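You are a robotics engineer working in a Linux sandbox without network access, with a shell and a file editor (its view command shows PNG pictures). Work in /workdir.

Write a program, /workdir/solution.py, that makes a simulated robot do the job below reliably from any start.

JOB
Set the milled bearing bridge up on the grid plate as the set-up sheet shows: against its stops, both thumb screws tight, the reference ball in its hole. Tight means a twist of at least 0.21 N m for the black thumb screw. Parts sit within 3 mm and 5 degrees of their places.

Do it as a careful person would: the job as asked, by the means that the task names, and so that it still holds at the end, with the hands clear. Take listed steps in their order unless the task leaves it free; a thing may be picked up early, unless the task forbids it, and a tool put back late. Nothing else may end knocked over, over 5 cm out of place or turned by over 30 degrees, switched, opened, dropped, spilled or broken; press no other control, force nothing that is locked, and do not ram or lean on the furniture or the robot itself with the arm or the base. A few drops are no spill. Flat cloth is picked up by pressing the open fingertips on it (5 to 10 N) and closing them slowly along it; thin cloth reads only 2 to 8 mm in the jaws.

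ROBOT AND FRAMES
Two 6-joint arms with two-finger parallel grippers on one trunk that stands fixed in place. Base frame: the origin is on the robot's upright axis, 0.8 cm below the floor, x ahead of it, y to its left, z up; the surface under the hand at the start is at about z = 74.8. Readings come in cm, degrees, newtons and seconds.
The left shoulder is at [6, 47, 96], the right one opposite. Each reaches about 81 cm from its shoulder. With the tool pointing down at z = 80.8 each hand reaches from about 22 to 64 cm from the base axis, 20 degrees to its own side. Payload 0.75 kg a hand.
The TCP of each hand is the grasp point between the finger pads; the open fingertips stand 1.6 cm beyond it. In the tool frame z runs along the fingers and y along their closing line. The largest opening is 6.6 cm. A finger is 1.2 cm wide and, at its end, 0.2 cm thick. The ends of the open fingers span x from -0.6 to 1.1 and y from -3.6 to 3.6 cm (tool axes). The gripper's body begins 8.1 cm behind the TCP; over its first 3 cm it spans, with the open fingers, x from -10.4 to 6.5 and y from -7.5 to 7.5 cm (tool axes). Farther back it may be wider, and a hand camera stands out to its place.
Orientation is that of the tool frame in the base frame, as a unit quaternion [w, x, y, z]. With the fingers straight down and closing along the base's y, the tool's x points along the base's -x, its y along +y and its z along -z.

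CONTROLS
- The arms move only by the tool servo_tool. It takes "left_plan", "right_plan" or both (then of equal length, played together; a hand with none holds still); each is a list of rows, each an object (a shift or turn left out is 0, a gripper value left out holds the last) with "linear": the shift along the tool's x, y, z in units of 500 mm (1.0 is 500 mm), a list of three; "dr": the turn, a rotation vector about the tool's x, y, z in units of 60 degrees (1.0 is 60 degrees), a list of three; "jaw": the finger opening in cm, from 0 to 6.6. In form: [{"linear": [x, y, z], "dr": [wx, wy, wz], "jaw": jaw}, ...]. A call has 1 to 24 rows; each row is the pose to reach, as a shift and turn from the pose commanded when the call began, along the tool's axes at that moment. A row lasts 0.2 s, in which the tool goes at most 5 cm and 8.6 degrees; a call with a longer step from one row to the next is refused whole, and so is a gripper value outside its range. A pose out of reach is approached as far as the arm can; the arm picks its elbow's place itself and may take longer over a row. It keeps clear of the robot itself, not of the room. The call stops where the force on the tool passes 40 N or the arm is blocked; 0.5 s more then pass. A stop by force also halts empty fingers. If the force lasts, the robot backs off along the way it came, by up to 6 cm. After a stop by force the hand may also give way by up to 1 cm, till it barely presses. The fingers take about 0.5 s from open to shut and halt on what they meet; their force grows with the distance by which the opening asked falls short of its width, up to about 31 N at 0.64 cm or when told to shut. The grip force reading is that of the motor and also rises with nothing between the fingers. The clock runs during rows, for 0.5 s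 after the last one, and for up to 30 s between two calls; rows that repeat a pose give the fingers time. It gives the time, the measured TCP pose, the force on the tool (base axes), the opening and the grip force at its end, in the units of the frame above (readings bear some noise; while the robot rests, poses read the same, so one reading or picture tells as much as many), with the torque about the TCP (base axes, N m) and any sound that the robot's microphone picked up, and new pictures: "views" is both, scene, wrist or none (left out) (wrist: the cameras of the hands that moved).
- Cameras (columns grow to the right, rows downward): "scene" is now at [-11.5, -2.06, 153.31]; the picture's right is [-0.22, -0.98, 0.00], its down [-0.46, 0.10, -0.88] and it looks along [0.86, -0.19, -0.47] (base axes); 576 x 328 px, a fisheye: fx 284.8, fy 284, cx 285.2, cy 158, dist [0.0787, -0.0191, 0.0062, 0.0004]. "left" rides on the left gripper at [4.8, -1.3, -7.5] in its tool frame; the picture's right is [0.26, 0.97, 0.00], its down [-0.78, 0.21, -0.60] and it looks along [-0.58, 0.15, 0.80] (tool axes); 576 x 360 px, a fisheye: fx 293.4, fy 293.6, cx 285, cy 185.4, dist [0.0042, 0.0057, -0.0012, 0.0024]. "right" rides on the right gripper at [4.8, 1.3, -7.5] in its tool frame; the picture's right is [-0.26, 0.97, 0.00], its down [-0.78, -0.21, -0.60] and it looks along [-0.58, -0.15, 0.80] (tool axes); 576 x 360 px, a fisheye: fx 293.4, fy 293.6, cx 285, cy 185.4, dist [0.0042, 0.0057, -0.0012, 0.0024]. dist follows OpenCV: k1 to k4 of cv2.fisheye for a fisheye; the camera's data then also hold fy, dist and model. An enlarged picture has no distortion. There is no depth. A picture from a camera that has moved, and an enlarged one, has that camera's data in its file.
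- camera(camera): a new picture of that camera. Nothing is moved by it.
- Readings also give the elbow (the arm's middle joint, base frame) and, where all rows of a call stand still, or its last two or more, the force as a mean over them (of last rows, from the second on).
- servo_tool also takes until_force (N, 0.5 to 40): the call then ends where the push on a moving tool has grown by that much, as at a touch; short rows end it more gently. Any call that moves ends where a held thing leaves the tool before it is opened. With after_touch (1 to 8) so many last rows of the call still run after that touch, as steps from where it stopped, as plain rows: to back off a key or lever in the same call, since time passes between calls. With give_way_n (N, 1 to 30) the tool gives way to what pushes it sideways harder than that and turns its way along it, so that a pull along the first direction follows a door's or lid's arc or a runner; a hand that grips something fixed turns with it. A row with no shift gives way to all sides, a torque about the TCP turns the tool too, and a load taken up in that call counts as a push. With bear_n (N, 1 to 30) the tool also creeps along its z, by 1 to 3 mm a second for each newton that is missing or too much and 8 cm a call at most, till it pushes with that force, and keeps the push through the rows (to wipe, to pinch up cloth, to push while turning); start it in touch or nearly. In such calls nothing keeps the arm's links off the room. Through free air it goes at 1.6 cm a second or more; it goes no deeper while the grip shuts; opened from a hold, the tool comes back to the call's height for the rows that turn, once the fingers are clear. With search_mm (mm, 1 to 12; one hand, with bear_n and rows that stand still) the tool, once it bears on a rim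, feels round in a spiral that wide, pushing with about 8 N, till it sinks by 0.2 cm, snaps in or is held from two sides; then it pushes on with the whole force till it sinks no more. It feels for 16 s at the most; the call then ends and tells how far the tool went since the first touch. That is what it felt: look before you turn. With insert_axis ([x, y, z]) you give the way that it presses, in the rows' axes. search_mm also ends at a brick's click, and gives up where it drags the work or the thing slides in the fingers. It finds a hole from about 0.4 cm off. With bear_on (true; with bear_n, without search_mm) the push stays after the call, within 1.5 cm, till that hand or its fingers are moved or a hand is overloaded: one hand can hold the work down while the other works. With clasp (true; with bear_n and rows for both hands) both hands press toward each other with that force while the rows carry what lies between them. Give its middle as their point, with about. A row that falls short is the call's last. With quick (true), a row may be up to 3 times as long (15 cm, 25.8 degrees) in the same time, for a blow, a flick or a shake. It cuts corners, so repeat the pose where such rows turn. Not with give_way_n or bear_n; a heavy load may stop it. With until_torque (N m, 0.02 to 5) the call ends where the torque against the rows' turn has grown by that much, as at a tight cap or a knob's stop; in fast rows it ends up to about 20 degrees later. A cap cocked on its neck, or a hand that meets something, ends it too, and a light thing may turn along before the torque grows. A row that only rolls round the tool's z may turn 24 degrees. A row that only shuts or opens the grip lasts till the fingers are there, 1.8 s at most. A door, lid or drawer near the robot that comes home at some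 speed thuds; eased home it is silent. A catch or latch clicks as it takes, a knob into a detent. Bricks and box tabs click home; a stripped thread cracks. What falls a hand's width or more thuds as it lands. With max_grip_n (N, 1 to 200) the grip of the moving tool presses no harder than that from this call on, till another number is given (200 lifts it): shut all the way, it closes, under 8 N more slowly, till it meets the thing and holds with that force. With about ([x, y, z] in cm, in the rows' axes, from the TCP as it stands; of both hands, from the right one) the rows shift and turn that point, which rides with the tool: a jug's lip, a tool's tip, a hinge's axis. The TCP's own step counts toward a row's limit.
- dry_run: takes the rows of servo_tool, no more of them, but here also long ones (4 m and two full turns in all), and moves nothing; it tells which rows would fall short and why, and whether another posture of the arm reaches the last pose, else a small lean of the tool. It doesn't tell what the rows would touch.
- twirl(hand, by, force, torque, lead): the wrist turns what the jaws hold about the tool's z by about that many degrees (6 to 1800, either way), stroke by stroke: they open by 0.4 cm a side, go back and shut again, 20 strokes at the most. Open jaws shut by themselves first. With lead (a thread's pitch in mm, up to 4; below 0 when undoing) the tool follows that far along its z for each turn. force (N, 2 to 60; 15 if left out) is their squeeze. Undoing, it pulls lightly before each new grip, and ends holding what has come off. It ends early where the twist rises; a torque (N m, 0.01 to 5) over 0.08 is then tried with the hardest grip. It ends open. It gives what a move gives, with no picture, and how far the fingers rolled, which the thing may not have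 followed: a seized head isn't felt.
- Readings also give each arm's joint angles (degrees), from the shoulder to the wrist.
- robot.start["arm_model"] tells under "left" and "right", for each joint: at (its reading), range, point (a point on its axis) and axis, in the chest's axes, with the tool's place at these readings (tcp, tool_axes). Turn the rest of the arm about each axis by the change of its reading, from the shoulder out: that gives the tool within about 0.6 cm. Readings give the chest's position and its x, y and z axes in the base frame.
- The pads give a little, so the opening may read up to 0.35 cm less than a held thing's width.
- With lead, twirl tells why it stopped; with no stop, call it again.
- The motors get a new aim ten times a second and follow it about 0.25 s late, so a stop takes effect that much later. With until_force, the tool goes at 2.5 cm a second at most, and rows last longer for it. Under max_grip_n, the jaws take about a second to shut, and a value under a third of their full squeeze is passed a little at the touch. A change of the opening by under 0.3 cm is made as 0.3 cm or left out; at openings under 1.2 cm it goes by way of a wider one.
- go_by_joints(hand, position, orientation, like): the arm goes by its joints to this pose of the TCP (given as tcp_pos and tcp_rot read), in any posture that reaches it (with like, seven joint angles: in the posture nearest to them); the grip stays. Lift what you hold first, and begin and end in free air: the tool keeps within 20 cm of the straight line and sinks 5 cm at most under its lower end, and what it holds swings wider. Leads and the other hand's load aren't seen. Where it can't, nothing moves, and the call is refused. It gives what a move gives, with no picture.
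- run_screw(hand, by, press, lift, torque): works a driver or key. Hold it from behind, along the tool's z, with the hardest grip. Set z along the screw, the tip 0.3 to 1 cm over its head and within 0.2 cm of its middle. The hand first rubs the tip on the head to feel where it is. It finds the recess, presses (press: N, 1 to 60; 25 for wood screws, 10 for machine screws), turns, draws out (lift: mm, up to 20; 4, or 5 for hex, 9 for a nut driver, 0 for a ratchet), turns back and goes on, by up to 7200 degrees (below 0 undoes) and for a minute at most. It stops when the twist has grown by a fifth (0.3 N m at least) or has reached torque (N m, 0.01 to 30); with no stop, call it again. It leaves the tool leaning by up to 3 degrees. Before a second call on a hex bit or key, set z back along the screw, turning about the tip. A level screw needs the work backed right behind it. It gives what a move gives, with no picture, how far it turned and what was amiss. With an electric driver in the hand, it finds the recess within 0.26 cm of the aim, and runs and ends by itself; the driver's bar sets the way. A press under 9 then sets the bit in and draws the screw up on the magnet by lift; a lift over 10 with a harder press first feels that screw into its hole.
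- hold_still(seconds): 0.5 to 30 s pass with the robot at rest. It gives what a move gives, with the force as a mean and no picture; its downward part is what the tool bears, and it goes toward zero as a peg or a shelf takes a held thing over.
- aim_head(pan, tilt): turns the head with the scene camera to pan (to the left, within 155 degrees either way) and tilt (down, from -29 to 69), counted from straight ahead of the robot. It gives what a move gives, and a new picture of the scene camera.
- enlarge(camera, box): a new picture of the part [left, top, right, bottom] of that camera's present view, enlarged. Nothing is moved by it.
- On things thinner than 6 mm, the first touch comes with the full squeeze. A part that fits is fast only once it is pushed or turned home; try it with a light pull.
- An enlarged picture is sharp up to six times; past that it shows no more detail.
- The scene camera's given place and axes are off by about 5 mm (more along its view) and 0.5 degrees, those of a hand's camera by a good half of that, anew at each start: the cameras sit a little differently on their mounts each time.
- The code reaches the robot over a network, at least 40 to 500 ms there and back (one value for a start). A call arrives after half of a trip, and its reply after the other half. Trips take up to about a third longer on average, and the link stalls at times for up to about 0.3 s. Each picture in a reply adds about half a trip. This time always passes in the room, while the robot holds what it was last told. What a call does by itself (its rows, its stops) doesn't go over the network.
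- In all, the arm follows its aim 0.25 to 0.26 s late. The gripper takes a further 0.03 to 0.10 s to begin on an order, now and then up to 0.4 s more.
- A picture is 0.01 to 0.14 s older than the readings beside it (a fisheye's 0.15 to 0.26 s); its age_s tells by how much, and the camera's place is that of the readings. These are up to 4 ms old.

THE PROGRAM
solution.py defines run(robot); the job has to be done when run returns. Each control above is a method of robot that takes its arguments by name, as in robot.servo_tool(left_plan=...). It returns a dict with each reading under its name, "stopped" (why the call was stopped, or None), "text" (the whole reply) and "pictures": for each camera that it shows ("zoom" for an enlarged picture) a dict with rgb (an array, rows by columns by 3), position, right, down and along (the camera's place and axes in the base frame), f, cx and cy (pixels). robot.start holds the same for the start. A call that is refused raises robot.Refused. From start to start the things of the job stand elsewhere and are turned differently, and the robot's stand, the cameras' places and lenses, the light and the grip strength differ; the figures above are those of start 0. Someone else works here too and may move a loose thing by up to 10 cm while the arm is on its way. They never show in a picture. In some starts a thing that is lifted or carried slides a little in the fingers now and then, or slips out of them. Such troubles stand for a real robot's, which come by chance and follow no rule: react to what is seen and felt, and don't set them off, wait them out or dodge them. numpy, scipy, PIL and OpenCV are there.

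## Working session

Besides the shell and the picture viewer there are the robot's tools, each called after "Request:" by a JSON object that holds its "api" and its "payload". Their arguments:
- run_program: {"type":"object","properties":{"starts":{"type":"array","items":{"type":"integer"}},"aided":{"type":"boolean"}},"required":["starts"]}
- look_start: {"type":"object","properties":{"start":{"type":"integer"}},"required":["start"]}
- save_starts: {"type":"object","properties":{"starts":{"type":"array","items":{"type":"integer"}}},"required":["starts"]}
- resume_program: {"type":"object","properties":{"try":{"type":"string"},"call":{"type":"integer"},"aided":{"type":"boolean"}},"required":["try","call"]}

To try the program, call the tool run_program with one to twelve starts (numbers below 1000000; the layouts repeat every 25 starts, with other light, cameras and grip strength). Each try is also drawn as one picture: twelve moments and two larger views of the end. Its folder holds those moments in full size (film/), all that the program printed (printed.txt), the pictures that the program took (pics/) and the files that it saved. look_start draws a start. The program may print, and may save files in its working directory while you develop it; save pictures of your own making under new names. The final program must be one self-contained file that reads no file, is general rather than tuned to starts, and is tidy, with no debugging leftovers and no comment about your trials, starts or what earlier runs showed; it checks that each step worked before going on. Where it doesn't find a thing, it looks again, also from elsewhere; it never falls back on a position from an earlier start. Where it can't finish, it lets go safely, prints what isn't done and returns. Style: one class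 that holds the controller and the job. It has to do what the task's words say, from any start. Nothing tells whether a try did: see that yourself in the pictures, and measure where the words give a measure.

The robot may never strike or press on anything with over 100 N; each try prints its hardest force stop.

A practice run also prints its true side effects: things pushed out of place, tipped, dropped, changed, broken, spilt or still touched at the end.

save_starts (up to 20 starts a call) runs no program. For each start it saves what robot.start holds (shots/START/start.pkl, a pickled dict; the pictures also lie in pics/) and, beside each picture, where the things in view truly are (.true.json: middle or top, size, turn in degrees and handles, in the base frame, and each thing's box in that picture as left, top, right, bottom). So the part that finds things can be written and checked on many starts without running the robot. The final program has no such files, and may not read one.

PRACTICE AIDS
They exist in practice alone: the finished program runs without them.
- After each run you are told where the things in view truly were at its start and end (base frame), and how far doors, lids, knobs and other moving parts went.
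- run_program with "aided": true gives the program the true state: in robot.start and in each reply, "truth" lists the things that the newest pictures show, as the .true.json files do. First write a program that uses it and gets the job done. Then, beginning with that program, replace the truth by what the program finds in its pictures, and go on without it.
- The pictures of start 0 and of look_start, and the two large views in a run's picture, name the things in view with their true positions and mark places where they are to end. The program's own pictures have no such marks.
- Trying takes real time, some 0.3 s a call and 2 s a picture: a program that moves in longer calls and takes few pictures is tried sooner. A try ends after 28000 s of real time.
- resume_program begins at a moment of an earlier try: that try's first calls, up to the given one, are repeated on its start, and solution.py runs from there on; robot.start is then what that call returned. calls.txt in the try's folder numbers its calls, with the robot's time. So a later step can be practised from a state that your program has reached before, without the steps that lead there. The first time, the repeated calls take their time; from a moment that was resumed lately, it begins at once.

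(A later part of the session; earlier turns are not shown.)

```bash
cd /workdir && ls . dev dev/src runs && wc -l dev/src/* && cat dev/build.sh && cat dev/src/00_head.py dev/src/10_geom.py dev/src/20_shapes.py
```

```text
.:
__pycache__
dev
pics
runs
shots
solution.py
start0

dev:
an1.py
an2.py
an3.py
an4.py
an5.py
an6.py
build.sh
core.py
e1.py
e2.py
e3.py
e4.py
elib.py
geo0.py
harness.py
lib0.py
mont.py
show.py
sol.py
src
viz.py

dev/src:
00_head.py
10_geom.py
20_shapes.py
30_vision.py
40_fit.py
50_control.py
60_see.py

runs:
003_start1
004_start14
005_start1
006_start1
007_start1
008_start1
008_start2
008_start4
008_start9
009_start11
009_start14
009_start20
009_start5
010_start1
011_start1
012_start1
013_start1
014_start1
015_start1
016_start1
   14 dev/src/00_head.py
  138 dev/src/10_geom.py
  124 dev/src/20_shapes.py
  114 dev/src/30_vision.py
  123 dev/src/40_fit.py
  149 dev/src/50_control.py
   59 dev/src/60_see.py
  721 total
#!/bin/bash
# usage: build.sh [experiment file]
cd /workdir
cat dev/src/*.py > dev/sol.py
cp dev/sol.py solution.py
if [ -n "$1" ]; then cat dev/harness.py "$1" >> solution.py; fi
python3 -m py_compile solution.py
"""Sets the bearing bridge up on the grid plate, as the set-up sheet shows.

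Lengths are in cm and angles in degrees. Poses are 4 x 4 matrices in the plate's frame: origin in the
middle of the hole grid on the plate's top, x from column A to H, y from row 1 to 5, z up.
"""
from itertools import product
from types import SimpleNamespace as Record

import cv2
import numpy as np
from scipy.optimize import least_squares
from scipy.spatial import ConvexHull
from scipy.spatial.transform import Rotation


# ---------------------------------------------------------------- poses

def rot(axis, angle):
    """Rotation matrix about x, y or z; an array of angles gives an array of matrices."""
    angle = np.radians(angle)
    k = "xyz".index(axis)
    i, j = (k + 1) % 3, (k + 2) % 3
    R = np.zeros(np.shape(angle) + (3, 3))
    R[..., k, k] = 1
    R[..., i, i] = R[..., j, j] = np.cos(angle)
    R[..., j, i] = np.sin(angle)
    R[..., i, j] = -R[..., j, i]
    return R


def frame(place=(0, 0, 0), R=np.eye(3)):
    T = np.zeros(np.broadcast_shapes(np.shape(place)[:-1], R.shape[:-2]) + (4, 4))
    T[..., :3, :3], T[..., :3, 3], T[..., 3, 3] = R, place, 1
    return T


def inverse(T):
    return np.linalg.inv(T)


def at(T, points):
    return np.asarray(points, float) @ T[:3, :3].T + T[:3, 3]


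def turn_vector(R):
    return Rotation.from_matrix(R).as_rotvec(degrees=True)


def nudge(six):
    """The pose that shifts by the first three numbers and turns by the last three."""
    return frame(six[:3], Rotation.from_rotvec(np.array(six[3:], float), degrees=True).as_matrix())


def length(v):
    return np.linalg.norm(v, axis=-1)


def unit(v):
    return v / (length(v)[..., None] + 1e-12)


def wrap(angle):
    return (angle + 180) % 360 - 180


def bearing(v):
    return np.degrees(np.arctan2(v[..., 1], v[..., 0]))


def lean(T):
    return np.degrees(np.arccos(np.clip(T[2, 2], -1, 1)))


def raised(T, height):
    return frame([0, 0, height]) @ T


def pointing(heading, tilt):
    """Tool orientation: fingers tilted from straight down toward the heading, closing line level."""
    return rot("z", heading) @ rot("y", -np.asarray(tilt)) @ np.diag([-1.0, 1, -1])


def eased(count):
    """A column of fractions up to 1 that sets off and arrives gently."""
    return (1 - np.cos(np.linspace(0, np.pi, count + 1)[1:, None])) / 2


def between(A, B, step, turn):
    """Poses on the straight way from A (left out) to B."""
    shift, swing = B[:3, 3] - A[:3, 3], turn_vector(B[:3, :3] @ A[:3, :3].T)
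    part = eased(int(max(length(shift) / step, length(swing) / turn)) + 2)
    return frame(A[:3, 3] + part * shift, Rotation.from_rotvec(part * swing, degrees=True).as_matrix() @ A[:3, :3])


# ---------------------------------------------------------------- the arms

UPPER_ARM = np.array([5.955, 0, 30.0])
FOREARM, HAND = 30.0, 19.974
FLANGE = np.array([[0, 0, 1.0], [0, 1, 0], [-1, 0, 0]])
LOWEST_AIM = np.array([-173, -100, 17, -173, -103, -173])
HIGHEST_AIM = np.array([173, 69.3, 176, 173, 124, 173])
GIVE = np.array([0.6, 0.3, 0.3, 2.0, 1.0, 2.0])          # degrees that a joint yields per N m


def forward(q):
    """Tool pose, counted from the shoulder, at the joint angles q."""
    R = rot("z", q[..., 0]) @ rot("y", q[..., 1])
    place = R @ UPPER_ARM
    R = R @ rot("y", q[..., 2] - 90)
    place = place + R[..., 0] * FOREARM
    R = R @ rot("x", q[..., 3]) @ rot("y", q[..., 4]) @ rot("x", q[..., 5])
    return frame(place + R[..., 0] * HAND, R @ FLANGE)


def backward(T):
    """Joint angles (elbow up, wrist bent down) for a tool pose; NaN where it is out of reach."""
    wrist = T[..., :3, 3] - T[..., :3, 2] * HAND
    upper, span = length(UPPER_ARM), length(wrist)
    crank = np.degrees(np.arctan2(UPPER_ARM[0], UPPER_ARM[2]))
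    with np.errstate(invalid="ignore"):
        rise = np.arcsin(wrist[..., 2] / span) + np.arccos((upper**2 + span**2 - FOREARM**2) / (2 * upper * span))
        bend = np.arccos((upper**2 + FOREARM**2 - span**2) / (2 * upper * FOREARM))
    waist, shoulder, elbow = bearing(wrist), 90 - crank - np.degrees(rise), 180 + crank - np.degrees(bend)
    M = rot("y", 90 - shoulder - elbow) @ rot("z", -waist) @ T[..., :3, :3] @ FLANGE.T
    wrist = [np.arctan2(M[..., 1, 0], -M[..., 2, 0]), np.arccos(np.clip(M[..., 0, 0], -1, 1)),
             np.arctan2(M[..., 0, 1], M[..., 0, 2])]
    return np.stack([waist, shoulder, elbow, *np.degrees(wrist)], -1)


def weight_torques(q):
    """Torque (N m) with which the arm's own weight turns each joint."""
    upper, slope = rot("y", q[..., 1]), rot("y", q[..., 1] + q[..., 2] - 90)
    roll = slope @ rot("x", q[..., 3])
    hand = np.cross(roll @ rot("y", q[..., 4]) @ rot("x", q[..., 5]) @ [10.4, 0, 1.7], [0, 0, -0.0944])
    elbow = 4.19 * slope[..., 0, 0] + hand[..., 1]
    shoulder = (upper @ [1.153, 0, 6.752])[..., 0] + elbow
    none = np.zeros_like(elbow)
    return np.stack([none, shoulder, elbow, (hand * roll[..., 0]).sum(-1), (hand * roll[..., 1]).sum(-1), none], -1)


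def trailing(torques, way):
    """How far each joint comes to rest from its aim, under these torques, after moving that way."""
    sag = np.array([0, 0.135, 0.11, 0.7, 0.25, 0]) * torques
    friction = np.array([0.12, 0.2, 0.17, 0.13, 0.18, 0.12]) + 0.075 * np.abs(torques)
    return sag - way * friction



def comfort(q):
    """Degrees left to the nearest joint limit, the stretched elbow or the straight wrist; below 0 if there are none."""
    margins = np.minimum(q - [-150, -60, 24, -140, 16, -160], [150, 66, 150, 140, 115, 160] - q)
    return np.nan_to_num(margins, nan=-99).min(-1)

# ---------------------------------------------------------------- shapes

COLOURS = [None, "blue", "red", "yellow", "black"]


def solid(points, colour=None):
    """Convex solid: its planes, and its edges with the normals of the two faces that meet there."""
    points = np.asarray(points, float)
    hull = ConvexHull(points)
    ends, faces = [], []
    for face, neighbours in enumerate(hull.neighbors):
        for k, other in enumerate(neighbours):
            normals = hull.equations[[face, other], :3]
            if face < other and normals[0] @ normals[1] < 0.9999:
                ends.append(points[np.delete(hull.simplices[face], k)])
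                faces.append(normals)
    middle = (points.min(0) + points.max(0)) / 2
    return Record(planes=np.unique(hull.equations.round(5), axis=0), ends=np.array(ends), faces=np.array(faces),
                  corners=points[hull.vertices], middle=middle, radius=length(points - middle).max(),
                  colour=COLOURS.index(colour))


def box(xs, ys, zs, colour=None):
    return solid(list(product(xs, ys, zs)), colour)


def circle(radius, x, y, z, count=32):
    return rot("z", np.arange(count) * 360 / count) @ [radius * 1.002, 0, 0] + [x, y, z]


def turned(profile, colour=None, x=0, y=0):
    """Solid of revolution about an upright axis, from pairs of radius and height."""
    return solid(np.concatenate([circle(radius, x, y, z) for radius, z in profile]), colour)


def shape(*solids, rings=()):
    """A thing's solids, and the rims (radius, x, y, z) of the holes in its top."""
    return Record(solids=solids, rings=rings)


def finger(side, gap):
    outline = [(-0.22, 1.6, 0, 0.15), (0.78, 1.6, 0, 0.15), (-2.3, -3.6, 0.52, 2.5), (1.75, -3.6, 0.52, 2.5),
               (-2.95, -5.2, 0.68, 2.75), (2.04, -5.2, 0.68, 2.75)]
    blade = [(x, side * (gap / 2 + y), z) for x, z, *faces in outline for y in faces]
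    root = box((-2.95, 2.75), (side * (gap / 2 + 0.6), side * (gap / 2 + 2.8)), (-7.0, -4.0))
    return solid(blade), root


SPIGOT = turned([(0.28, -1.05), (0.39, -0.93), (0.39, 0)])
SHAPES = {
    "support": shape(turned([(0.8, 0), (0.8, 1.92), (0.72, 2.0)], "blue"), SPIGOT),
    "pin": shape(turned([(0.6, 0), (0.6, 3.8), (0.45, 4.0)], "red"), SPIGOT),
    "ball": shape(turned([(1.25 * np.sin(a), 4.7 - 1.25 * np.cos(a)) for a in np.linspace(0.1, 3.04, 16)]),
                  turned([(0.8, 0), (0.8, 1.5), (0.3, 2.6)]), turned([(0.3, 2.6), (0.3, 3.6)]), SPIGOT),
    "clamp": shape(box((-0.9, 5.4), (-1, 1), (3.2, 4.2), "yellow"), box((-0.9, 0.9), (-1, 1), (0, 3.2), "yellow"),
                   SPIGOT, rings=[(0.5, 3, 0, 4.2)]),
    "screw": shape(turned([(1.4, 0.5), (1.4, 1.9)], "black"), turned([(0.8, 0), (0.8, 0.5)], "black"),
                   turned([(0.3, -5.0), (0.39, -4.9), (0.39, 0)])),
    "bridge": shape(box((-6.85, 6.85), (-2.9, 2.9), (0, 1.2)), turned([(2.1, 1.2), (2.1, 3.2)], x=2.2),
                    box((-1.6, 0.3), (-0.4, 0.4), (1.2, 2.1)),
                    rings=[(1.3, 2.2, 0, 3.2), (0.45, -2.9, 1.25, 1.2), (0.45, -2.9, -1.25, 1.2)]),
    "plate": shape(box((-13.3, 13.3), (-8.8, 8.3), (-2, 0))),
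}
HOLES = {f"{letter}{row + 1}": np.array([3 * (column - 3.5), 3 * (row - 2), 0])
         for column, letter in enumerate("ABCDEFGH") for row in range(5)}
GRID = np.array(list(HOLES.values()))
BORE, CHAMFER = 0.41, 0.1


def body(kind, pose):
    return Record(kind=kind, shape=SHAPES[kind], pose=pose)


def distance_to(bodies, points, far=3.0):
    """Distance of each point from the nearest body (below 0 inside), cut off at far."""
    flat = points.reshape(-1, 3)
    nearest = np.full(len(flat), far)
    for thing in bodies:
        local = at(inverse(thing.pose), flat)
        for piece in thing.shape.solids:
            near = np.flatnonzero(length(local - piece.middle) < piece.radius + far)
            outside = (local[near] @ piece.planes[:, :3].T + piece.planes[:, 3]).max(1)
            nearest[near] = np.minimum(nearest[near], outside)
    return nearest.reshape(points.shape[:-1])


def hidden_by(bodies, eye, points, margin):
    """Which points the bodies, grown by the margin, hide from the eye."""
    hidden = np.zeros(len(points), bool)
    for thing in bodies:
        back = inverse(thing.pose)
        start, ends = at(back, eye), at(back, points)
        for piece in thing.shape.solids:
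            height = piece.planes[:, :3] @ start + piece.planes[:, 3] - margin
            slope = (ends - start) @ piece.planes[:, :3].T
            cut = -height / np.where(np.abs(slope) < 1e-9, 1e-9, slope)
            enter, leave = np.where(slope < 0, cut, 0).max(1), np.where(slope >= 0, cut, 1).min(1)
            hidden |= enter < np.minimum(leave, 1 - 3 * max(margin, 0) / length(ends - start))
    return hidden


def outline(thing, eye, count):
    """Points on the thing's edges that face the eye, in its own frame.

    With each come the edge's direction, the way out of the silhouette (zero on inner edges) and its colour.
    """
    eye = at(inverse(thing.pose), eye)
    edges = []
    for piece in thing.shape.solids:
        facing = np.einsum("efk,ek->ef", piece.faces, eye - piece.ends[:, 0]) > 0
        rim = facing[:, 0] != facing[:, 1]
        keep = rim | facing.all(1) & ((piece.faces[:, 0] * piece.faces[:, 1]).sum(1) < 0.85)
        edges.append((piece.ends[keep], (piece.faces.sum(1) * rim[:, None])[keep], np.full(keep.sum(), piece.colour)))
    for radius, x, y, z in thing.shape.rings:
        if eye[2] > z + 1:
            ring = circle(radius, x, y, z)
            edges.append((np.stack([ring, np.roll(ring, 1, 0)], 1), np.zeros_like(ring), np.zeros(len(ring), int)))
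    ends, out, colours = (np.concatenate(part) for part in zip(*edges))
    spans = ends[:, 1] - ends[:, 0]
    total = np.cumsum(length(spans))
    marks = (np.arange(count) + 0.5) * total[-1] / count
    k = np.searchsorted(total, marks)
    return ends[k, 1] - unit(spans[k]) * (total[k] - marks)[:, None], unit(spans[k]), out[k], colours[k]
```

```bash
cd /workdir && cat dev/src/30_vision.py dev/src/40_fit.py
```

```text
# ---------------------------------------------------------------- pictures

def picture(data):
    """A picture with its lens; `given` is the camera's pose in the base frame as the robot tells it."""
    U, _, V = np.linalg.svd(np.array([data["right"], data["down"], data["along"]]).T)
    return Record(rgb=np.asarray(data["rgb"], np.float32), given=frame(data["position"], U @ V), pose=None,
                  focal=np.array([data["f"], data.get("fy", data["f"])]),
                  centre=np.array([data["cx"], data["cy"]]) - PIXEL_ZERO,
                  fisheye=np.array(data["dist"]) if data.get("model") == "fisheye" else None, screens=[])


PIXEL_ZERO = 0.0


def swell(shot, angle):
    return 1 + sum(k * angle ** (2 * n + 2) for n, k in enumerate(shot.fisheye))


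def pixels(shot, points, pose=None):
    P = at(inverse(shot.pose if pose is None else pose), points)
    if shot.fisheye is None:
        return shot.centre + shot.focal * P[..., :2] / np.maximum(P[..., 2:], 1e-3)
    angle = np.arctan2(length(P[..., :2]), P[..., 2])
    return shot.centre + shot.focal * unit(P[..., :2]) * (angle * swell(shot, angle))[..., None]


def rays(shot, spots):
    flat = (np.asarray(spots, float) - shot.centre) / shot.focal
    if shot.fisheye is None:
        angle = np.arctan(length(flat))
    else:
        angle = length(flat)
        for _ in range(8):
            angle = length(flat) / swell(shot, angle)
    return np.concatenate([unit(flat) * np.sin(angle)[..., None], np.cos(angle)[..., None]], -1) @ shot.pose[:3, :3].T


def on_level(shot, spots, height):
    """Where the rays through these pixels meet the level plane at that height."""
    way, eye = rays(shot, spots), shot.pose[:3, 3]
    return eye + way * (height - eye[2]) / way[..., 2:]


def inside(shot, spots, border=0):
    return ((spots >= border) & (spots <= np.array(shot.rgb.shape[1::-1]) - 1 - border)).all(-1)


def sample(image, spots):
    spots = spots.astype(np.float32)
    return cv2.remap(image, spots[..., 0], spots[..., 1], cv2.INTER_LINEAR, borderMode=cv2.BORDER_REPLICATE)


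def dark_spots(shot):
    """Middles and areas of the small patches that are much darker than all round them."""
    grey = cv2.GaussianBlur(shot.rgb.mean(2), (0, 0), 0.7)
    ground = cv2.morphologyEx(cv2.morphologyEx(grey, cv2.MORPH_OPEN, np.ones((7, 7))), cv2.MORPH_CLOSE, np.ones((45, 45)))
    depth = np.clip((0.62 - grey / (ground + 1)) / 0.3, 0, 1)
    count, labels, stats, _ = cv2.connectedComponentsWithStats((depth > 0).astype(np.uint8))
    rows, columns = np.indices(grey.shape)
    area, across, down = (np.bincount(labels.ravel(), (depth * w).ravel(), count) for w in (1, columns, rows))
    whole = inside(shot, stats[:, :2], 1) & inside(shot, stats[:, :2] + stats[:, 2:4] - 1, 1)
    keep = whole & (area > 4) & (area < 3000)
    return np.c_[across, down][keep] / area[keep, None], area[keep]


def grid_view(shot, pose):
    """For a camera at this pose: the point that each hole's dark part centres on, and its area in pixels."""
    away = GRID - pose[:3, 3]
    steep = np.maximum(-away[:, 2], 1e-3) / length(away[:, :2])
    level = unit(away * [1, 1, 0])
    near, far = np.minimum(CHAMFER / steep, CHAMFER), CHAMFER / steep
    points = GRID - level * ((near + far) / 2)[:, None]
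    spots = pixels(shot, points, pose)
    a = pixels(shot, points + level * np.maximum(BORE + (near - far) / 2, 0)[:, None], pose) - spots
    b = pixels(shot, points + np.cross(level, [0, 0, BORE]), pose) - spots
    area = np.pi * np.abs(a[:, 0] * b[:, 1] - a[:, 1] * b[:, 0])
    return points, spots, np.where((steep > 0.27) & inside(shot, spots, 3), area, 0)


def match_grid(shot, spots, areas, pose, tolerances):
    """Refines a camera pose on the plate's holes. Gives the pose, how sure it is, and the holes matched."""
    if len(spots) < 4:
        return None
    for tolerance in tolerances:
        points, expected, area = grid_view(shot, pose)
        apart = length(expected[:, None] - spots)
        misfit = np.abs(np.sqrt(areas) - np.sqrt(area)[:, None]) > 1.2 + (0.08 + 0.02 * tolerance) * np.sqrt(areas)
        apart[misfit | (area[:, None] < 8)] = np.inf
        partner = apart.argmin(1)
        used = (apart.min(1) < tolerance) & (apart.argmin(0)[partner] == np.arange(len(GRID)))
        if used.sum() < 4:
            return None
        fit = least_squares(lambda x: np.r_[(pixels(shot, points[used], pose @ nudge(x)) - spots[partner[used]]).ravel(),
                                            0.2 * x], np.zeros(6), loss="soft_l1", f_scale=0.4)
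        pose = pose @ nudge(fit.x)
    error = np.sqrt(np.mean(fit.fun[:-6] ** 2))
    return Record(pose=pose, used=used, error=error, spread=inverse(fit.jac.T @ fit.jac) * max(error, 0.25) ** 2)


def search_grid(shot, pose, pivot, shift, swing):
    """Matches the grid from many guesses round a rough camera pose and gives the match with the most holes."""
    spots, areas = dark_spots(shot)
    random = np.random.default_rng(0)
    best = None
    for k in range(60):
        guess = frame(pivot) @ nudge(random.normal(size=6) * np.r_[shift, swing] * min(k / 8, 1)) @ frame(-pivot) @ pose
        match = match_grid(shot, spots, areas, guess, (16, 9, 5, 2))
        if match and (best is None or match.used.sum() - 4 * match.error > best.used.sum() - 4 * best.error):
            best = match
            if best.used.sum() >= 37:
                break
    return best


# ---------------------------------------------------------------- fitting shapes to pictures

def colours_of(rgb):
    """Masks of the pixels that have no particular colour, or one of COLOURS."""
    hue, richness, light = cv2.split(cv2.cvtColor(cv2.GaussianBlur(rgb, (0, 0), 1.0) / 255, cv2.COLOR_RGB2HSV))
    return np.array([np.zeros(hue.shape, bool),
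                     (np.abs(wrap(hue - 215)) < 22) & (richness > 0.38) & (light > 0.13),
                     (np.abs(wrap(hue - 352)) < 22) & (richness > 0.38) & (light > 0.1),
                     (np.abs(wrap(hue - 45)) < 18) & (richness > 0.5) & (light > 0.12),
                     light < 0.24])


def edge_map(shot):
    """For eight directions, each pixel's distance from the nearest edge that runs that way; and the colour masks."""
    if not hasattr(shot, "cache"):
        smooth = cv2.GaussianBlur(np.sqrt(shot.rgb + 12), (0, 0), 1.1) * 40
        gx, gy = cv2.Sobel(smooth, cv2.CV_32F, 1, 0), cv2.Sobel(smooth, cv2.CV_32F, 0, 1)
        noise = max(np.median(np.hypot(gx, gy)), 7)
        edges = cv2.Canny(gx.astype(np.int16), gy.astype(np.int16), 2.5 * noise, 4.2 * noise, L2gradient=True) > 0
        twice = np.degrees(np.arctan2(2 * (gx * gy).sum(2), (gx * gx - gy * gy).sum(2)))
        apart = [cv2.distanceTransform((~(edges & (np.abs(wrap(twice - 45 * k)) < 42))).astype(np.uint8), cv2.DIST_L2, 3)
                 for k in range(8)]
        shot.cache = np.array(apart), colours_of(shot.rgb)
    return shot.cache


def trace(thing, shot, screens, count=260):
    """The part of a thing's outline that the picture should show."""
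    eye = shot.pose[:3, 3]
    points, along, out, colours = outline(thing, eye, count)
    R = thing.pose[:3, :3]
    points, along, out = at(thing.pose, points), along @ R.T, out @ R.T
    spots = pixels(shot, points)
    run = pixels(shot, points + 0.01 * along) - spots
    normals = unit(run)[:, ::-1] * [1, -1]
    outward = np.sign(((pixels(shot, points + 0.01 * out) - spots) * normals).sum(1))
    scale = shot.focal[0] / length(points - eye)
    keep = (inside(shot, spots, 4) & (length(run) > 0.003 * scale) & ~hidden_by([thing], eye, points, -0.012)
            & ~hidden_by([*screens, *shot.screens], eye, points, 0.06))
    return Record(shot=shot, points=points[keep], spots=spots[keep], normals=normals[keep], scale=scale[keep],
                  outward=outward[keep], colours=(colours * (outward != 0))[keep],
                  bins=np.round(bearing(normals[keep]) / 22.5).astype(int) % 8)


def agreement(line, spots, slack):
    """How well an outline, moved to these pixels, lies on the picture's edges and round its colour (0 to 1)."""
    apart, masks = edge_map(line.shot)

    def lookup(stack, layer, where):
        column, row = np.moveaxis(np.clip(where + 0.5, 0, np.array(stack.shape[:0:-1]) - 1).astype(int), -1, 0)
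        return stack[layer, row, column]

    edges = np.exp(-0.5 * (lookup(apart, line.bins, spots) / slack) ** 2).mean(-1)
    tinted = line.colours > 0
    if tinted.sum() < 5:
        return edges
    within = (spots - line.normals * (0.2 * line.scale * line.outward)[:, None])[..., tinted, :]
    return edges * np.clip(0.15 + 1.3 * lookup(masks, line.colours[tinted], within).mean(-1), 0, 1)


def edge_offsets(line, reach):
    """How far across the outline the picture's edge lies at each point, in pixels, and whether there is one."""
    steps = np.arange(-reach - 1.5, reach + 1.6, 0.5)
    across = line.spots[:, None] + steps[:, None] * line.normals[:, None]
    along = line.normals[:, None, ::-1] * [1, -1]
    profile = np.mean([sample(line.shot.rgb, across + k * along) for k in (-2, -1, 0, 1, 2)], 0)
    slope = length(profile[:, 4:] + profile[:, 3:-1] - profile[:, 1:-3] - profile[:, :-4])
    before, here, after, steps = slope[:, :-2], slope[:, 1:-1], slope[:, 2:], steps[3:-3]
    merit = np.sqrt(here) * (here >= before) * (here > after) * (here > 12) * np.exp(-(steps / reach) ** 2)
    best = np.arange(len(merit)), merit.argmax(1)
    bend = np.minimum(before[best] - 2 * here[best] + after[best], -1e-6)
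    return steps[best[1]] + np.clip(0.25 * (before[best] - after[best]) / bend, -0.5, 0.5), merit[best] > 0


def fit_body(thing, shots, doubt, screens=(), pivot=None):
    """Fits a thing's outline to the pictures.

    doubt is how far it may be off: along and about the axes of pivot, a frame fixed to the thing.
    Gives the pose, and the share of the outline that the pictures confirm.
    """
    doubt = np.array(doubt, float)
    pivot = np.eye(4) if pivot is None else pivot
    random = np.random.default_rng(0)

    def posed(x):
        return thing.pose @ pivot @ nudge(x[:6] * doubt) @ inverse(pivot)

    def traces(x):
        pose = posed(x)
        lines = [trace(body(thing.kind, pose), shot, screens) for shot in shots]
        lines = [line for line in lines if len(line.spots) >= 12]
        for line in lines:
            moved = [at(posed(x + step) @ inverse(pose), line.points) for step in 0.01 * np.eye(7)[:6]]
            line.slopes = (pixels(line.shot, np.array(moved)) - line.spots) / 0.01
        return lines

    x, cloud = np.zeros(7), np.eye(6)
    for stage in range(5):
        lines = traces(x)
        if not lines:
            return Record(pose=thing.pose, share=0.0, count=0, spread=doubt)
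        tries = random.multivariate_normal(np.zeros(6), cloud, 2500 if stage == 0 else 800)
        merit = -0.004 * ((x[:6] + tries) ** 2).sum(1)
        for line in lines:
            moves = np.tensordot(tries, line.slopes, 1)
            merit += agreement(line, line.spots + moves, max(0.25 * moves.std(), 1.2)) / len(lines)
        best = tries[np.argsort(-merit)[:25]]
        x[:6] += best[0]
        cloud = 0.5 * (best - best[0]).T @ (best - best[0]) / len(best)
    for reach in (5, 3, 2, 2):
        lines = traces(x) or lines
        offsets, found = (np.concatenate(part) for part in zip(*(edge_offsets(line, reach) for line in lines)))
        J = np.concatenate([np.c_[(line.slopes * line.normals).sum(2).T, 0.006 * line.scale * line.outward] for line in lines])
        noise = np.concatenate([0.4 + 0.008 * line.scale for line in lines])
        step = np.zeros(7)
        for width in np.linspace(reach, 1.2, 5):
            weight = found / (1 + ((offsets - J @ step) / (width * noise)) ** 2) ** 2 / (2.5 * noise) ** 2
            spread = inverse(J.T * weight @ J + np.eye(7))
            step = spread @ (J.T * weight @ offsets - x)
        x += step
    confirmed = found & (np.abs(offsets - J @ step) < 1.5 * noise)
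    return Record(pose=posed(x), share=confirmed.mean(), count=confirmed.sum(), spread=np.sqrt(np.diag(spread))[:6] * doubt)
```

```bash
cd /workdir && cat dev/src/50_control.py dev/src/60_see.py dev/harness.py
```

```text
# ---------------------------------------------------------------- the controller and the job

class Setback(Exception):
    """A step did not work; it may be tried again."""


OPEN = 6.6
LEAST_STEP = np.array([0.1] * 3 + [np.degrees(0.01)] * 3)       # the arm's aim moves in such steps, along the base's axes


class SetUp:
    def __init__(self, robot):
        self.robot = robot
        self.arms = [Record(name=name, side=side, root=np.eye(4), offset=np.zeros(6), flex=np.zeros(6), fix=np.eye(4),
                            shoulder=np.add(robot.start["chest position"], robot.start["arm_model"][name]["point"][1]),
                            bias=np.zeros(6), aim=None, jaw=OPEN, held=None, views=[])
                     for name, side in (("left", 1), ("right", -1))]
        self.note(robot.start)
        for arm in self.arms:
            arm.mount = arm.told_mount = inverse(arm.told) @ picture(robot.start["pictures"][arm.name]).given

    # ------------------------------------------------------------ readings

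    def call(self, control, **arguments):
        reply = getattr(self.robot, control)(**arguments)
        self.note(reply)
        return reply

    def note(self, reply):
        for arm in self.arms:
            if f"{arm.name}_tcp_pos" in reply:
                w, *xyz = reply[f"{arm.name}_tcp_rot"]
                arm.told = frame(reply[f"{arm.name}_tcp_pos"], Rotation.from_quat([*xyz, w]).as_matrix())
                arm.q = backward(frame(-arm.shoulder) @ arm.told)
                arm.gap = reply[f"{arm.name}_finger_gap"]
                arm.wrench = np.r_[reply[f"{arm.name}_wrist_force"], reply[f"{arm.name}_ft_torque"]]

    def tool(self, arm, q=None):
        """Where the tool truly is when the joints read q."""
        q = arm.q if q is None else q
        return arm.fix @ arm.root @ forward(q + arm.offset + arm.flex * weight_torques(q))

    def joints(self, arm, T):
        """What the joints read when the tool truly is at T."""
        q = backward(inverse(arm.fix @ arm.root) @ T) - arm.offset
        return q - arm.flex * weight_torques(q)

    # ------------------------------------------------------------ moving

    def jump(self, arm, q):
        """Sends the arm to the aim q by an absolute order, so that its aim is known afterwards."""
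        T = frame(arm.shoulder) @ forward(q)
        like = np.insert(q * [-arm.side, 1, 1, -arm.side, 1, -arm.side], 2, 0)
        self.call("go_by_joints", hand=arm.name, position=T[:3, 3].tolist(), like=like.tolist(),
                  orientation=np.roll(Rotation.from_matrix(T[:3, :3]).as_quat(), 1).tolist())
        arm.aim = np.array(q, float)

    def play(self, arm, rows, **options):
        """Runs rows of joint aims and jaw openings."""
        steps, last = [], arm.aim
        for aim, jaw in rows:
            aim = np.clip(aim, LOWEST_AIM, HIGHEST_AIM)
            step = inverse(forward(last)) @ forward(aim)
            count = int(max(length(step[:3, 3]) / 4.5, length(turn_vector(step[:3, :3])) / 7.5)) + 1
            steps += [(last + (aim - last) * (k + 1) / count, jaw) for k in range(count)]
            last = aim
        for first in range(0, len(steps), 24):
            part = steps[first:first + 24]
            moves = inverse(forward(arm.aim)) @ forward(np.array([aim for aim, _ in part]))
            plan = [{"linear": (T[:3, 3] / 50).tolist(), "dr": (turn_vector(T[:3, :3]) / 60).tolist(), "jaw": float(jaw)}
                    for T, (_, jaw) in zip(moves, part)]
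            reply = self.call("servo_tool", **{f"{arm.name}_plan": plan}, **options)
            arm.aim, arm.jaw = part[-1]
            if reply["stopped"]:
                arm.aim = arm.q - trailing(weight_torques(arm.q), 0)
                raise Setback(f"the {arm.name} arm was stopped: {reply['stopped']}")

    def rows_along(self, arm, path, start, jaw):
        """Rows that lead the joints along the path, each aimed ahead by its sag and its friction."""
        if np.isnan(path).any():
            raise Setback(f"a pose is out of the {arm.name} arm's reach")
        path = np.vstack([start, path])
        steps = np.diff(path, axis=0)
        ways = np.clip(steps / (0.03 * np.abs(steps).max(1, keepdims=True) + 1e-6), -1, 1)
        return [(aim, jaw) for aim in path - trailing(weight_torques(path), np.vstack([ways[0], ways]))]

    def drive(self, arm, path, jaw=None):
        self.play(arm, self.rows_along(arm, path, arm.q, arm.jaw if jaw is None else jaw))
        self.trim(arm, np.zeros(6), arm.q)

    def trim(self, arm, bias, before):
        """Notes how far the motors' true aims lie from the known ones, by where the joints came to rest in free air."""
        torques = weight_torques(arm.q)
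        least, most = (arm.q - trailing(torques, way) - arm.aim for way in (-1, 1))
        arm.bias = np.clip(bias + np.where(np.abs(arm.q - before) > 0.1, 9 * np.sign(arm.q - before), 0), least, most)

    def glide(self, arm, T, pace=0.6, **options):
        """Moves the tool straight to T, by about pace cm a row."""
        self.drive(arm, self.joints(arm, between(self.tool(arm), T, pace, 4 * pace)), **options)

    def swing(self, arm, q, **options):
        """Moves the joints evenly to q."""
        poses = forward(np.linspace(arm.q, q, 11))
        steps = inverse(poses[:-1]) @ poses[1:]
        count = max(length(steps[:, :3, 3]).sum() / 2.2, length(turn_vector(steps[:, :3, :3])).sum() / 4.5,
                    np.abs(q - arm.q).max() / 8)
        self.drive(arm, arm.q + (q - arm.q) * eased(int(count) + 3), **options)

    def jacobian(self, arm, point):
        """Shift of a point of the tool and the tool's turn, for one degree at each joint."""
        T, moved = self.tool(arm) @ frame(point), self.tool(arm, arm.q + 0.01 * np.eye(6)) @ frame(point)
        return np.c_[moved[:, :3, 3] - T[:3, 3], turn_vector(moved[:, :3, :3] @ T[:3, :3].T)].T / 0.01

    def miss(self, arm, T, point):
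        now = self.tool(arm)
        return np.r_[at(T, point) - at(now, point), turn_vector(T[:3, :3] @ now[:3, :3].T)]

    def inch(self, arm, T, point, free=True):
        """One small move: of the whole steps that the controller makes, the one that brings the point nearest to T's."""
        J, torques = self.jacobian(arm, point), weight_torques(arm.q)
        wanted = self.joints(arm, T) - arm.q
        if np.isnan(wanted).any():
            raise Setback(f"a pose is out of the {arm.name} arm's reach")
        ahead, behind = trailing(torques, 1) + arm.bias - arm.q, trailing(torques, -1) + arm.bias - arm.q
        ideal = np.where(np.abs(wanted) < [0.02, 0.15, 0.1, 0.05, 0.05, 0.05], arm.aim, wanted - np.where(wanted > 0, ahead, behind))
        now, then = forward(arm.aim), forward(ideal)
        middle = np.r_[then[:3, 3] - now[:3, 3], turn_vector(then[:3, :3] @ now[:3, :3].T)]
        steps = (np.round(middle / LEAST_STEP) + list(product((-1, 0, 1), repeat=6))) * LEAST_STEP
        aims = backward(frame(now[:3, 3] + steps[:, :3], Rotation.from_rotvec(steps[:, 3:], degrees=True).as_matrix() @ now[:3, :3]))
        moves = np.clip(0, aims + ahead, aims + behind)
        cost = length((moves - wanted) @ J.T / [0.03, 0.03, 0.1, 1, 1, 1]) + 0.3 * length(aims - arm.aim)
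        before = arm.q
        self.play(arm, [(aims[np.nanargmin(cost)], arm.jaw)])
        if free:
            self.trim(arm, arm.bias, before)

    def settle(self, arm, T, point, across=0.05, height=0.15):
        """Brings a point of the tool to where pose T has it."""
        for attempt in range(8):
            miss = self.miss(arm, T, point) / (1 + attempt / 7)
            if length(miss[:2]) < across and abs(miss[2]) < height and length(miss[3:]) < 1.2:
                return
            self.inch(arm, T, point)

    def yielding(self, arm, point, force, twist=0.0):
        """How far past the joints' angles to aim so that the point pushes with this force and twists about the upright."""
        J = self.jacobian(arm, point)
        return GIVE * (np.degrees(J[:3].T @ force) / 100 + J[5] * twist)

    # ------------------------------------------------------------ looking with the hands

    def snap(self, arm):
        shot = picture(self.call("camera", camera=arm.name)["pictures"][arm.name])
        shot.camera, shot.pose = arm.name, self.tool(arm) @ arm.mount
        return shot

    def zoom(self, shot, points, border=8):
        """An enlarged picture of the part of this view that shows the points."""
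        spots = pixels(shot, points)
        size = np.array(shot.rgb.shape[1::-1])
        side = int(np.clip(np.ptp(spots, axis=0).max() + 2 * border, 96, size[1]))
        corner = np.clip((spots.min(0) + spots.max(0) - side) / 2, 0, size - side).astype(int)
        close = picture(self.call("enlarge", camera=shot.camera, box=[*corner.tolist(), *(corner + side).tolist()])["pictures"]["zoom"])
        close.camera, close.pose = shot.camera, shot.pose @ frame(R=shot.given[:3, :3].T @ close.given[:3, :3])
        return close

    def calibrate(self, arm):
        """Fits the arm's stand, its joints' errors and its camera's seat to all its views of the grid."""
        q = np.array([view.q for view in arm.views])
        seen = inverse(np.array([view.pose for view in arm.views]))
        floor = np.diag([0.015] * 3 + [0.05] * 3) ** 2
        weights = inverse(np.linalg.cholesky(np.array([view.spread + floor for view in arm.views])))
        doubt = np.r_[0.8, 0.8, 0.8, 0.1, 0.1, 0.6, 1, 1, 1, 3, 3, 3, 0, 0.05, 0.05, 0.2, 0.2, 0, [0.3] * 6]

        def misfit(x):
            stand, arm.offset, arm.flex, seat = (x * doubt).reshape(4, 6)
            arm.root, arm.mount = nudge(stand) @ self.base @ frame(arm.shoulder), arm.told_mount @ nudge(seat)
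            left = seen @ self.tool(arm, q) @ arm.mount
            return np.r_[(weights @ np.c_[left[:, :3, 3], turn_vector(left[:, :3, :3])][..., None]).ravel(), x]

        arm.fix = np.eye(4)
        return length(misfit(least_squares(misfit, np.zeros(24)).x)[:-24].reshape(-1, 6))

    def learn_arm(self, arm):
        """Looks at the empty plate from several sides to learn where this hand truly goes."""
        arm.root = self.base @ frame(arm.shoulder)
        outward = bearing(-arm.root[:3, 3])
        for swerve, tilt, roll, distance in ((0, 10, 0, 24), (35, 12, 0, 25), (-35, 12, 0, 25), (0, 22, 0, 36),
                                             (0, 15, 45, 24), (0, 15, -45, 24), (0, 25, 0, 15)):
            R = pointing(outward + swerve, tilt) @ rot("z", roll)
            camera = frame(R=R) @ arm.mount
            T = frame(-at(camera, [0, -0.12 * distance, distance]), R)
            T[2, 3] = max(T[2, 3], 11)
            for _ in range(12):
                if comfort(self.joints(arm, T)) > 0:
                    break
                T[:2, 3] += 1.5 * unit(arm.root[:2, 3] - T[:2, 3])
            else:
                continue
            self.swing(arm, self.joints(arm, T), jaw=OPEN)
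            shot = self.snap(arm)
            doubt = 0.4 if arm.views else 1
            match = search_grid(shot, shot.pose, self.tool(arm)[:3, 3], [0.6 * doubt] * 3, [2.5 * doubt] * 3)
            if match and match.used.sum() >= 18:
                match.q = arm.q
                arm.views.append(match)
                print(arm.name, match.used.sum(), match.error, self.calibrate(arm))

# ================= development harness
import pickle, time, traceback, copy, builtins
np.set_printoptions(suppress=True, linewidth=220, precision=2)
class Logged:
    def __init__(s, robot, n0=0): s.robot=robot; s.start=robot.start; s.Refused=robot.Refused; s.log=[]; s.n=n0; s.last=dict(robot.start); s.tag=''
    def __getattr__(s, name):
        def f(**kw):
            r=getattr(s.robot,name)(**kw); s.n+=1; s.last.update(r)
            s.log.append(dict(name=name,kw=kw,r={k:v for k,v in r.items() if k!='pictures'},n=s.n,tag=s.tag))
            extra=[l for l in r['text'].split('\n') if not l.startswith(('time_s','left_','right_','chest','head pan','left joints','right joints'))]
            if (extra and name=='servo_tool') or r['stopped']: print('   #%d'%s.n,name,r['stopped'],extra)
            return r
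        return f
KEEP=[]
def keep(tag,job,**kw):
    def small(v):
        if isinstance(v,(list,tuple)): return [small(x) for x in v]
        if hasattr(v,'rgb'):
            v=copy.copy(v); v.rgb=v.rgb.astype(np.uint8); v.__dict__.pop('cache',None)
        return copy.deepcopy(v)
    KEEP.append(dict(tag=tag,n=job.robot.n,**{k:small(v) for k,v in kw.items()}))
def checkpoint(job,name):
    d={k:v for k,v in job.__dict__.items() if k!='robot'}
    pickle.dump((job.robot.n,d),open('cp_%s.pkl'%name,'wb')); print('CHECKPOINT',name,'call',job.robot.n,'t',job.robot.last['time_s'])
def restore(robot,path,cls=None):
    n,d=pickle.load(open(path,'rb')); job=object.__new__(cls or SetUp); job.__dict__.update(d); job.robot=Logged(robot,n); job.note(robot.start); return job
def dump(job): pickle.dump(dict(log=job.robot.log,keep=KEEP,state={k:v for k,v in job.__dict__.items() if k!='robot'}),open('log.pkl','wb'))
def state(job,arm,tag='',T=None,point=(0,0,0)):
    r=job.robot.last; now=job.tool(arm)
    print('#%d'%job.robot.n,tag,'at',at(now,point),'miss' if T is not None else '',job.miss(arm,T,point) if T is not None else '','gap',arm.gap,r[arm.name+'_finger_force'],'F',job.base[:3,:3]@arm.wrench[:3],'M',job.base[:3,:3]@arm.wrench[3:],'aim-q',arm.aim-arm.q)
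```

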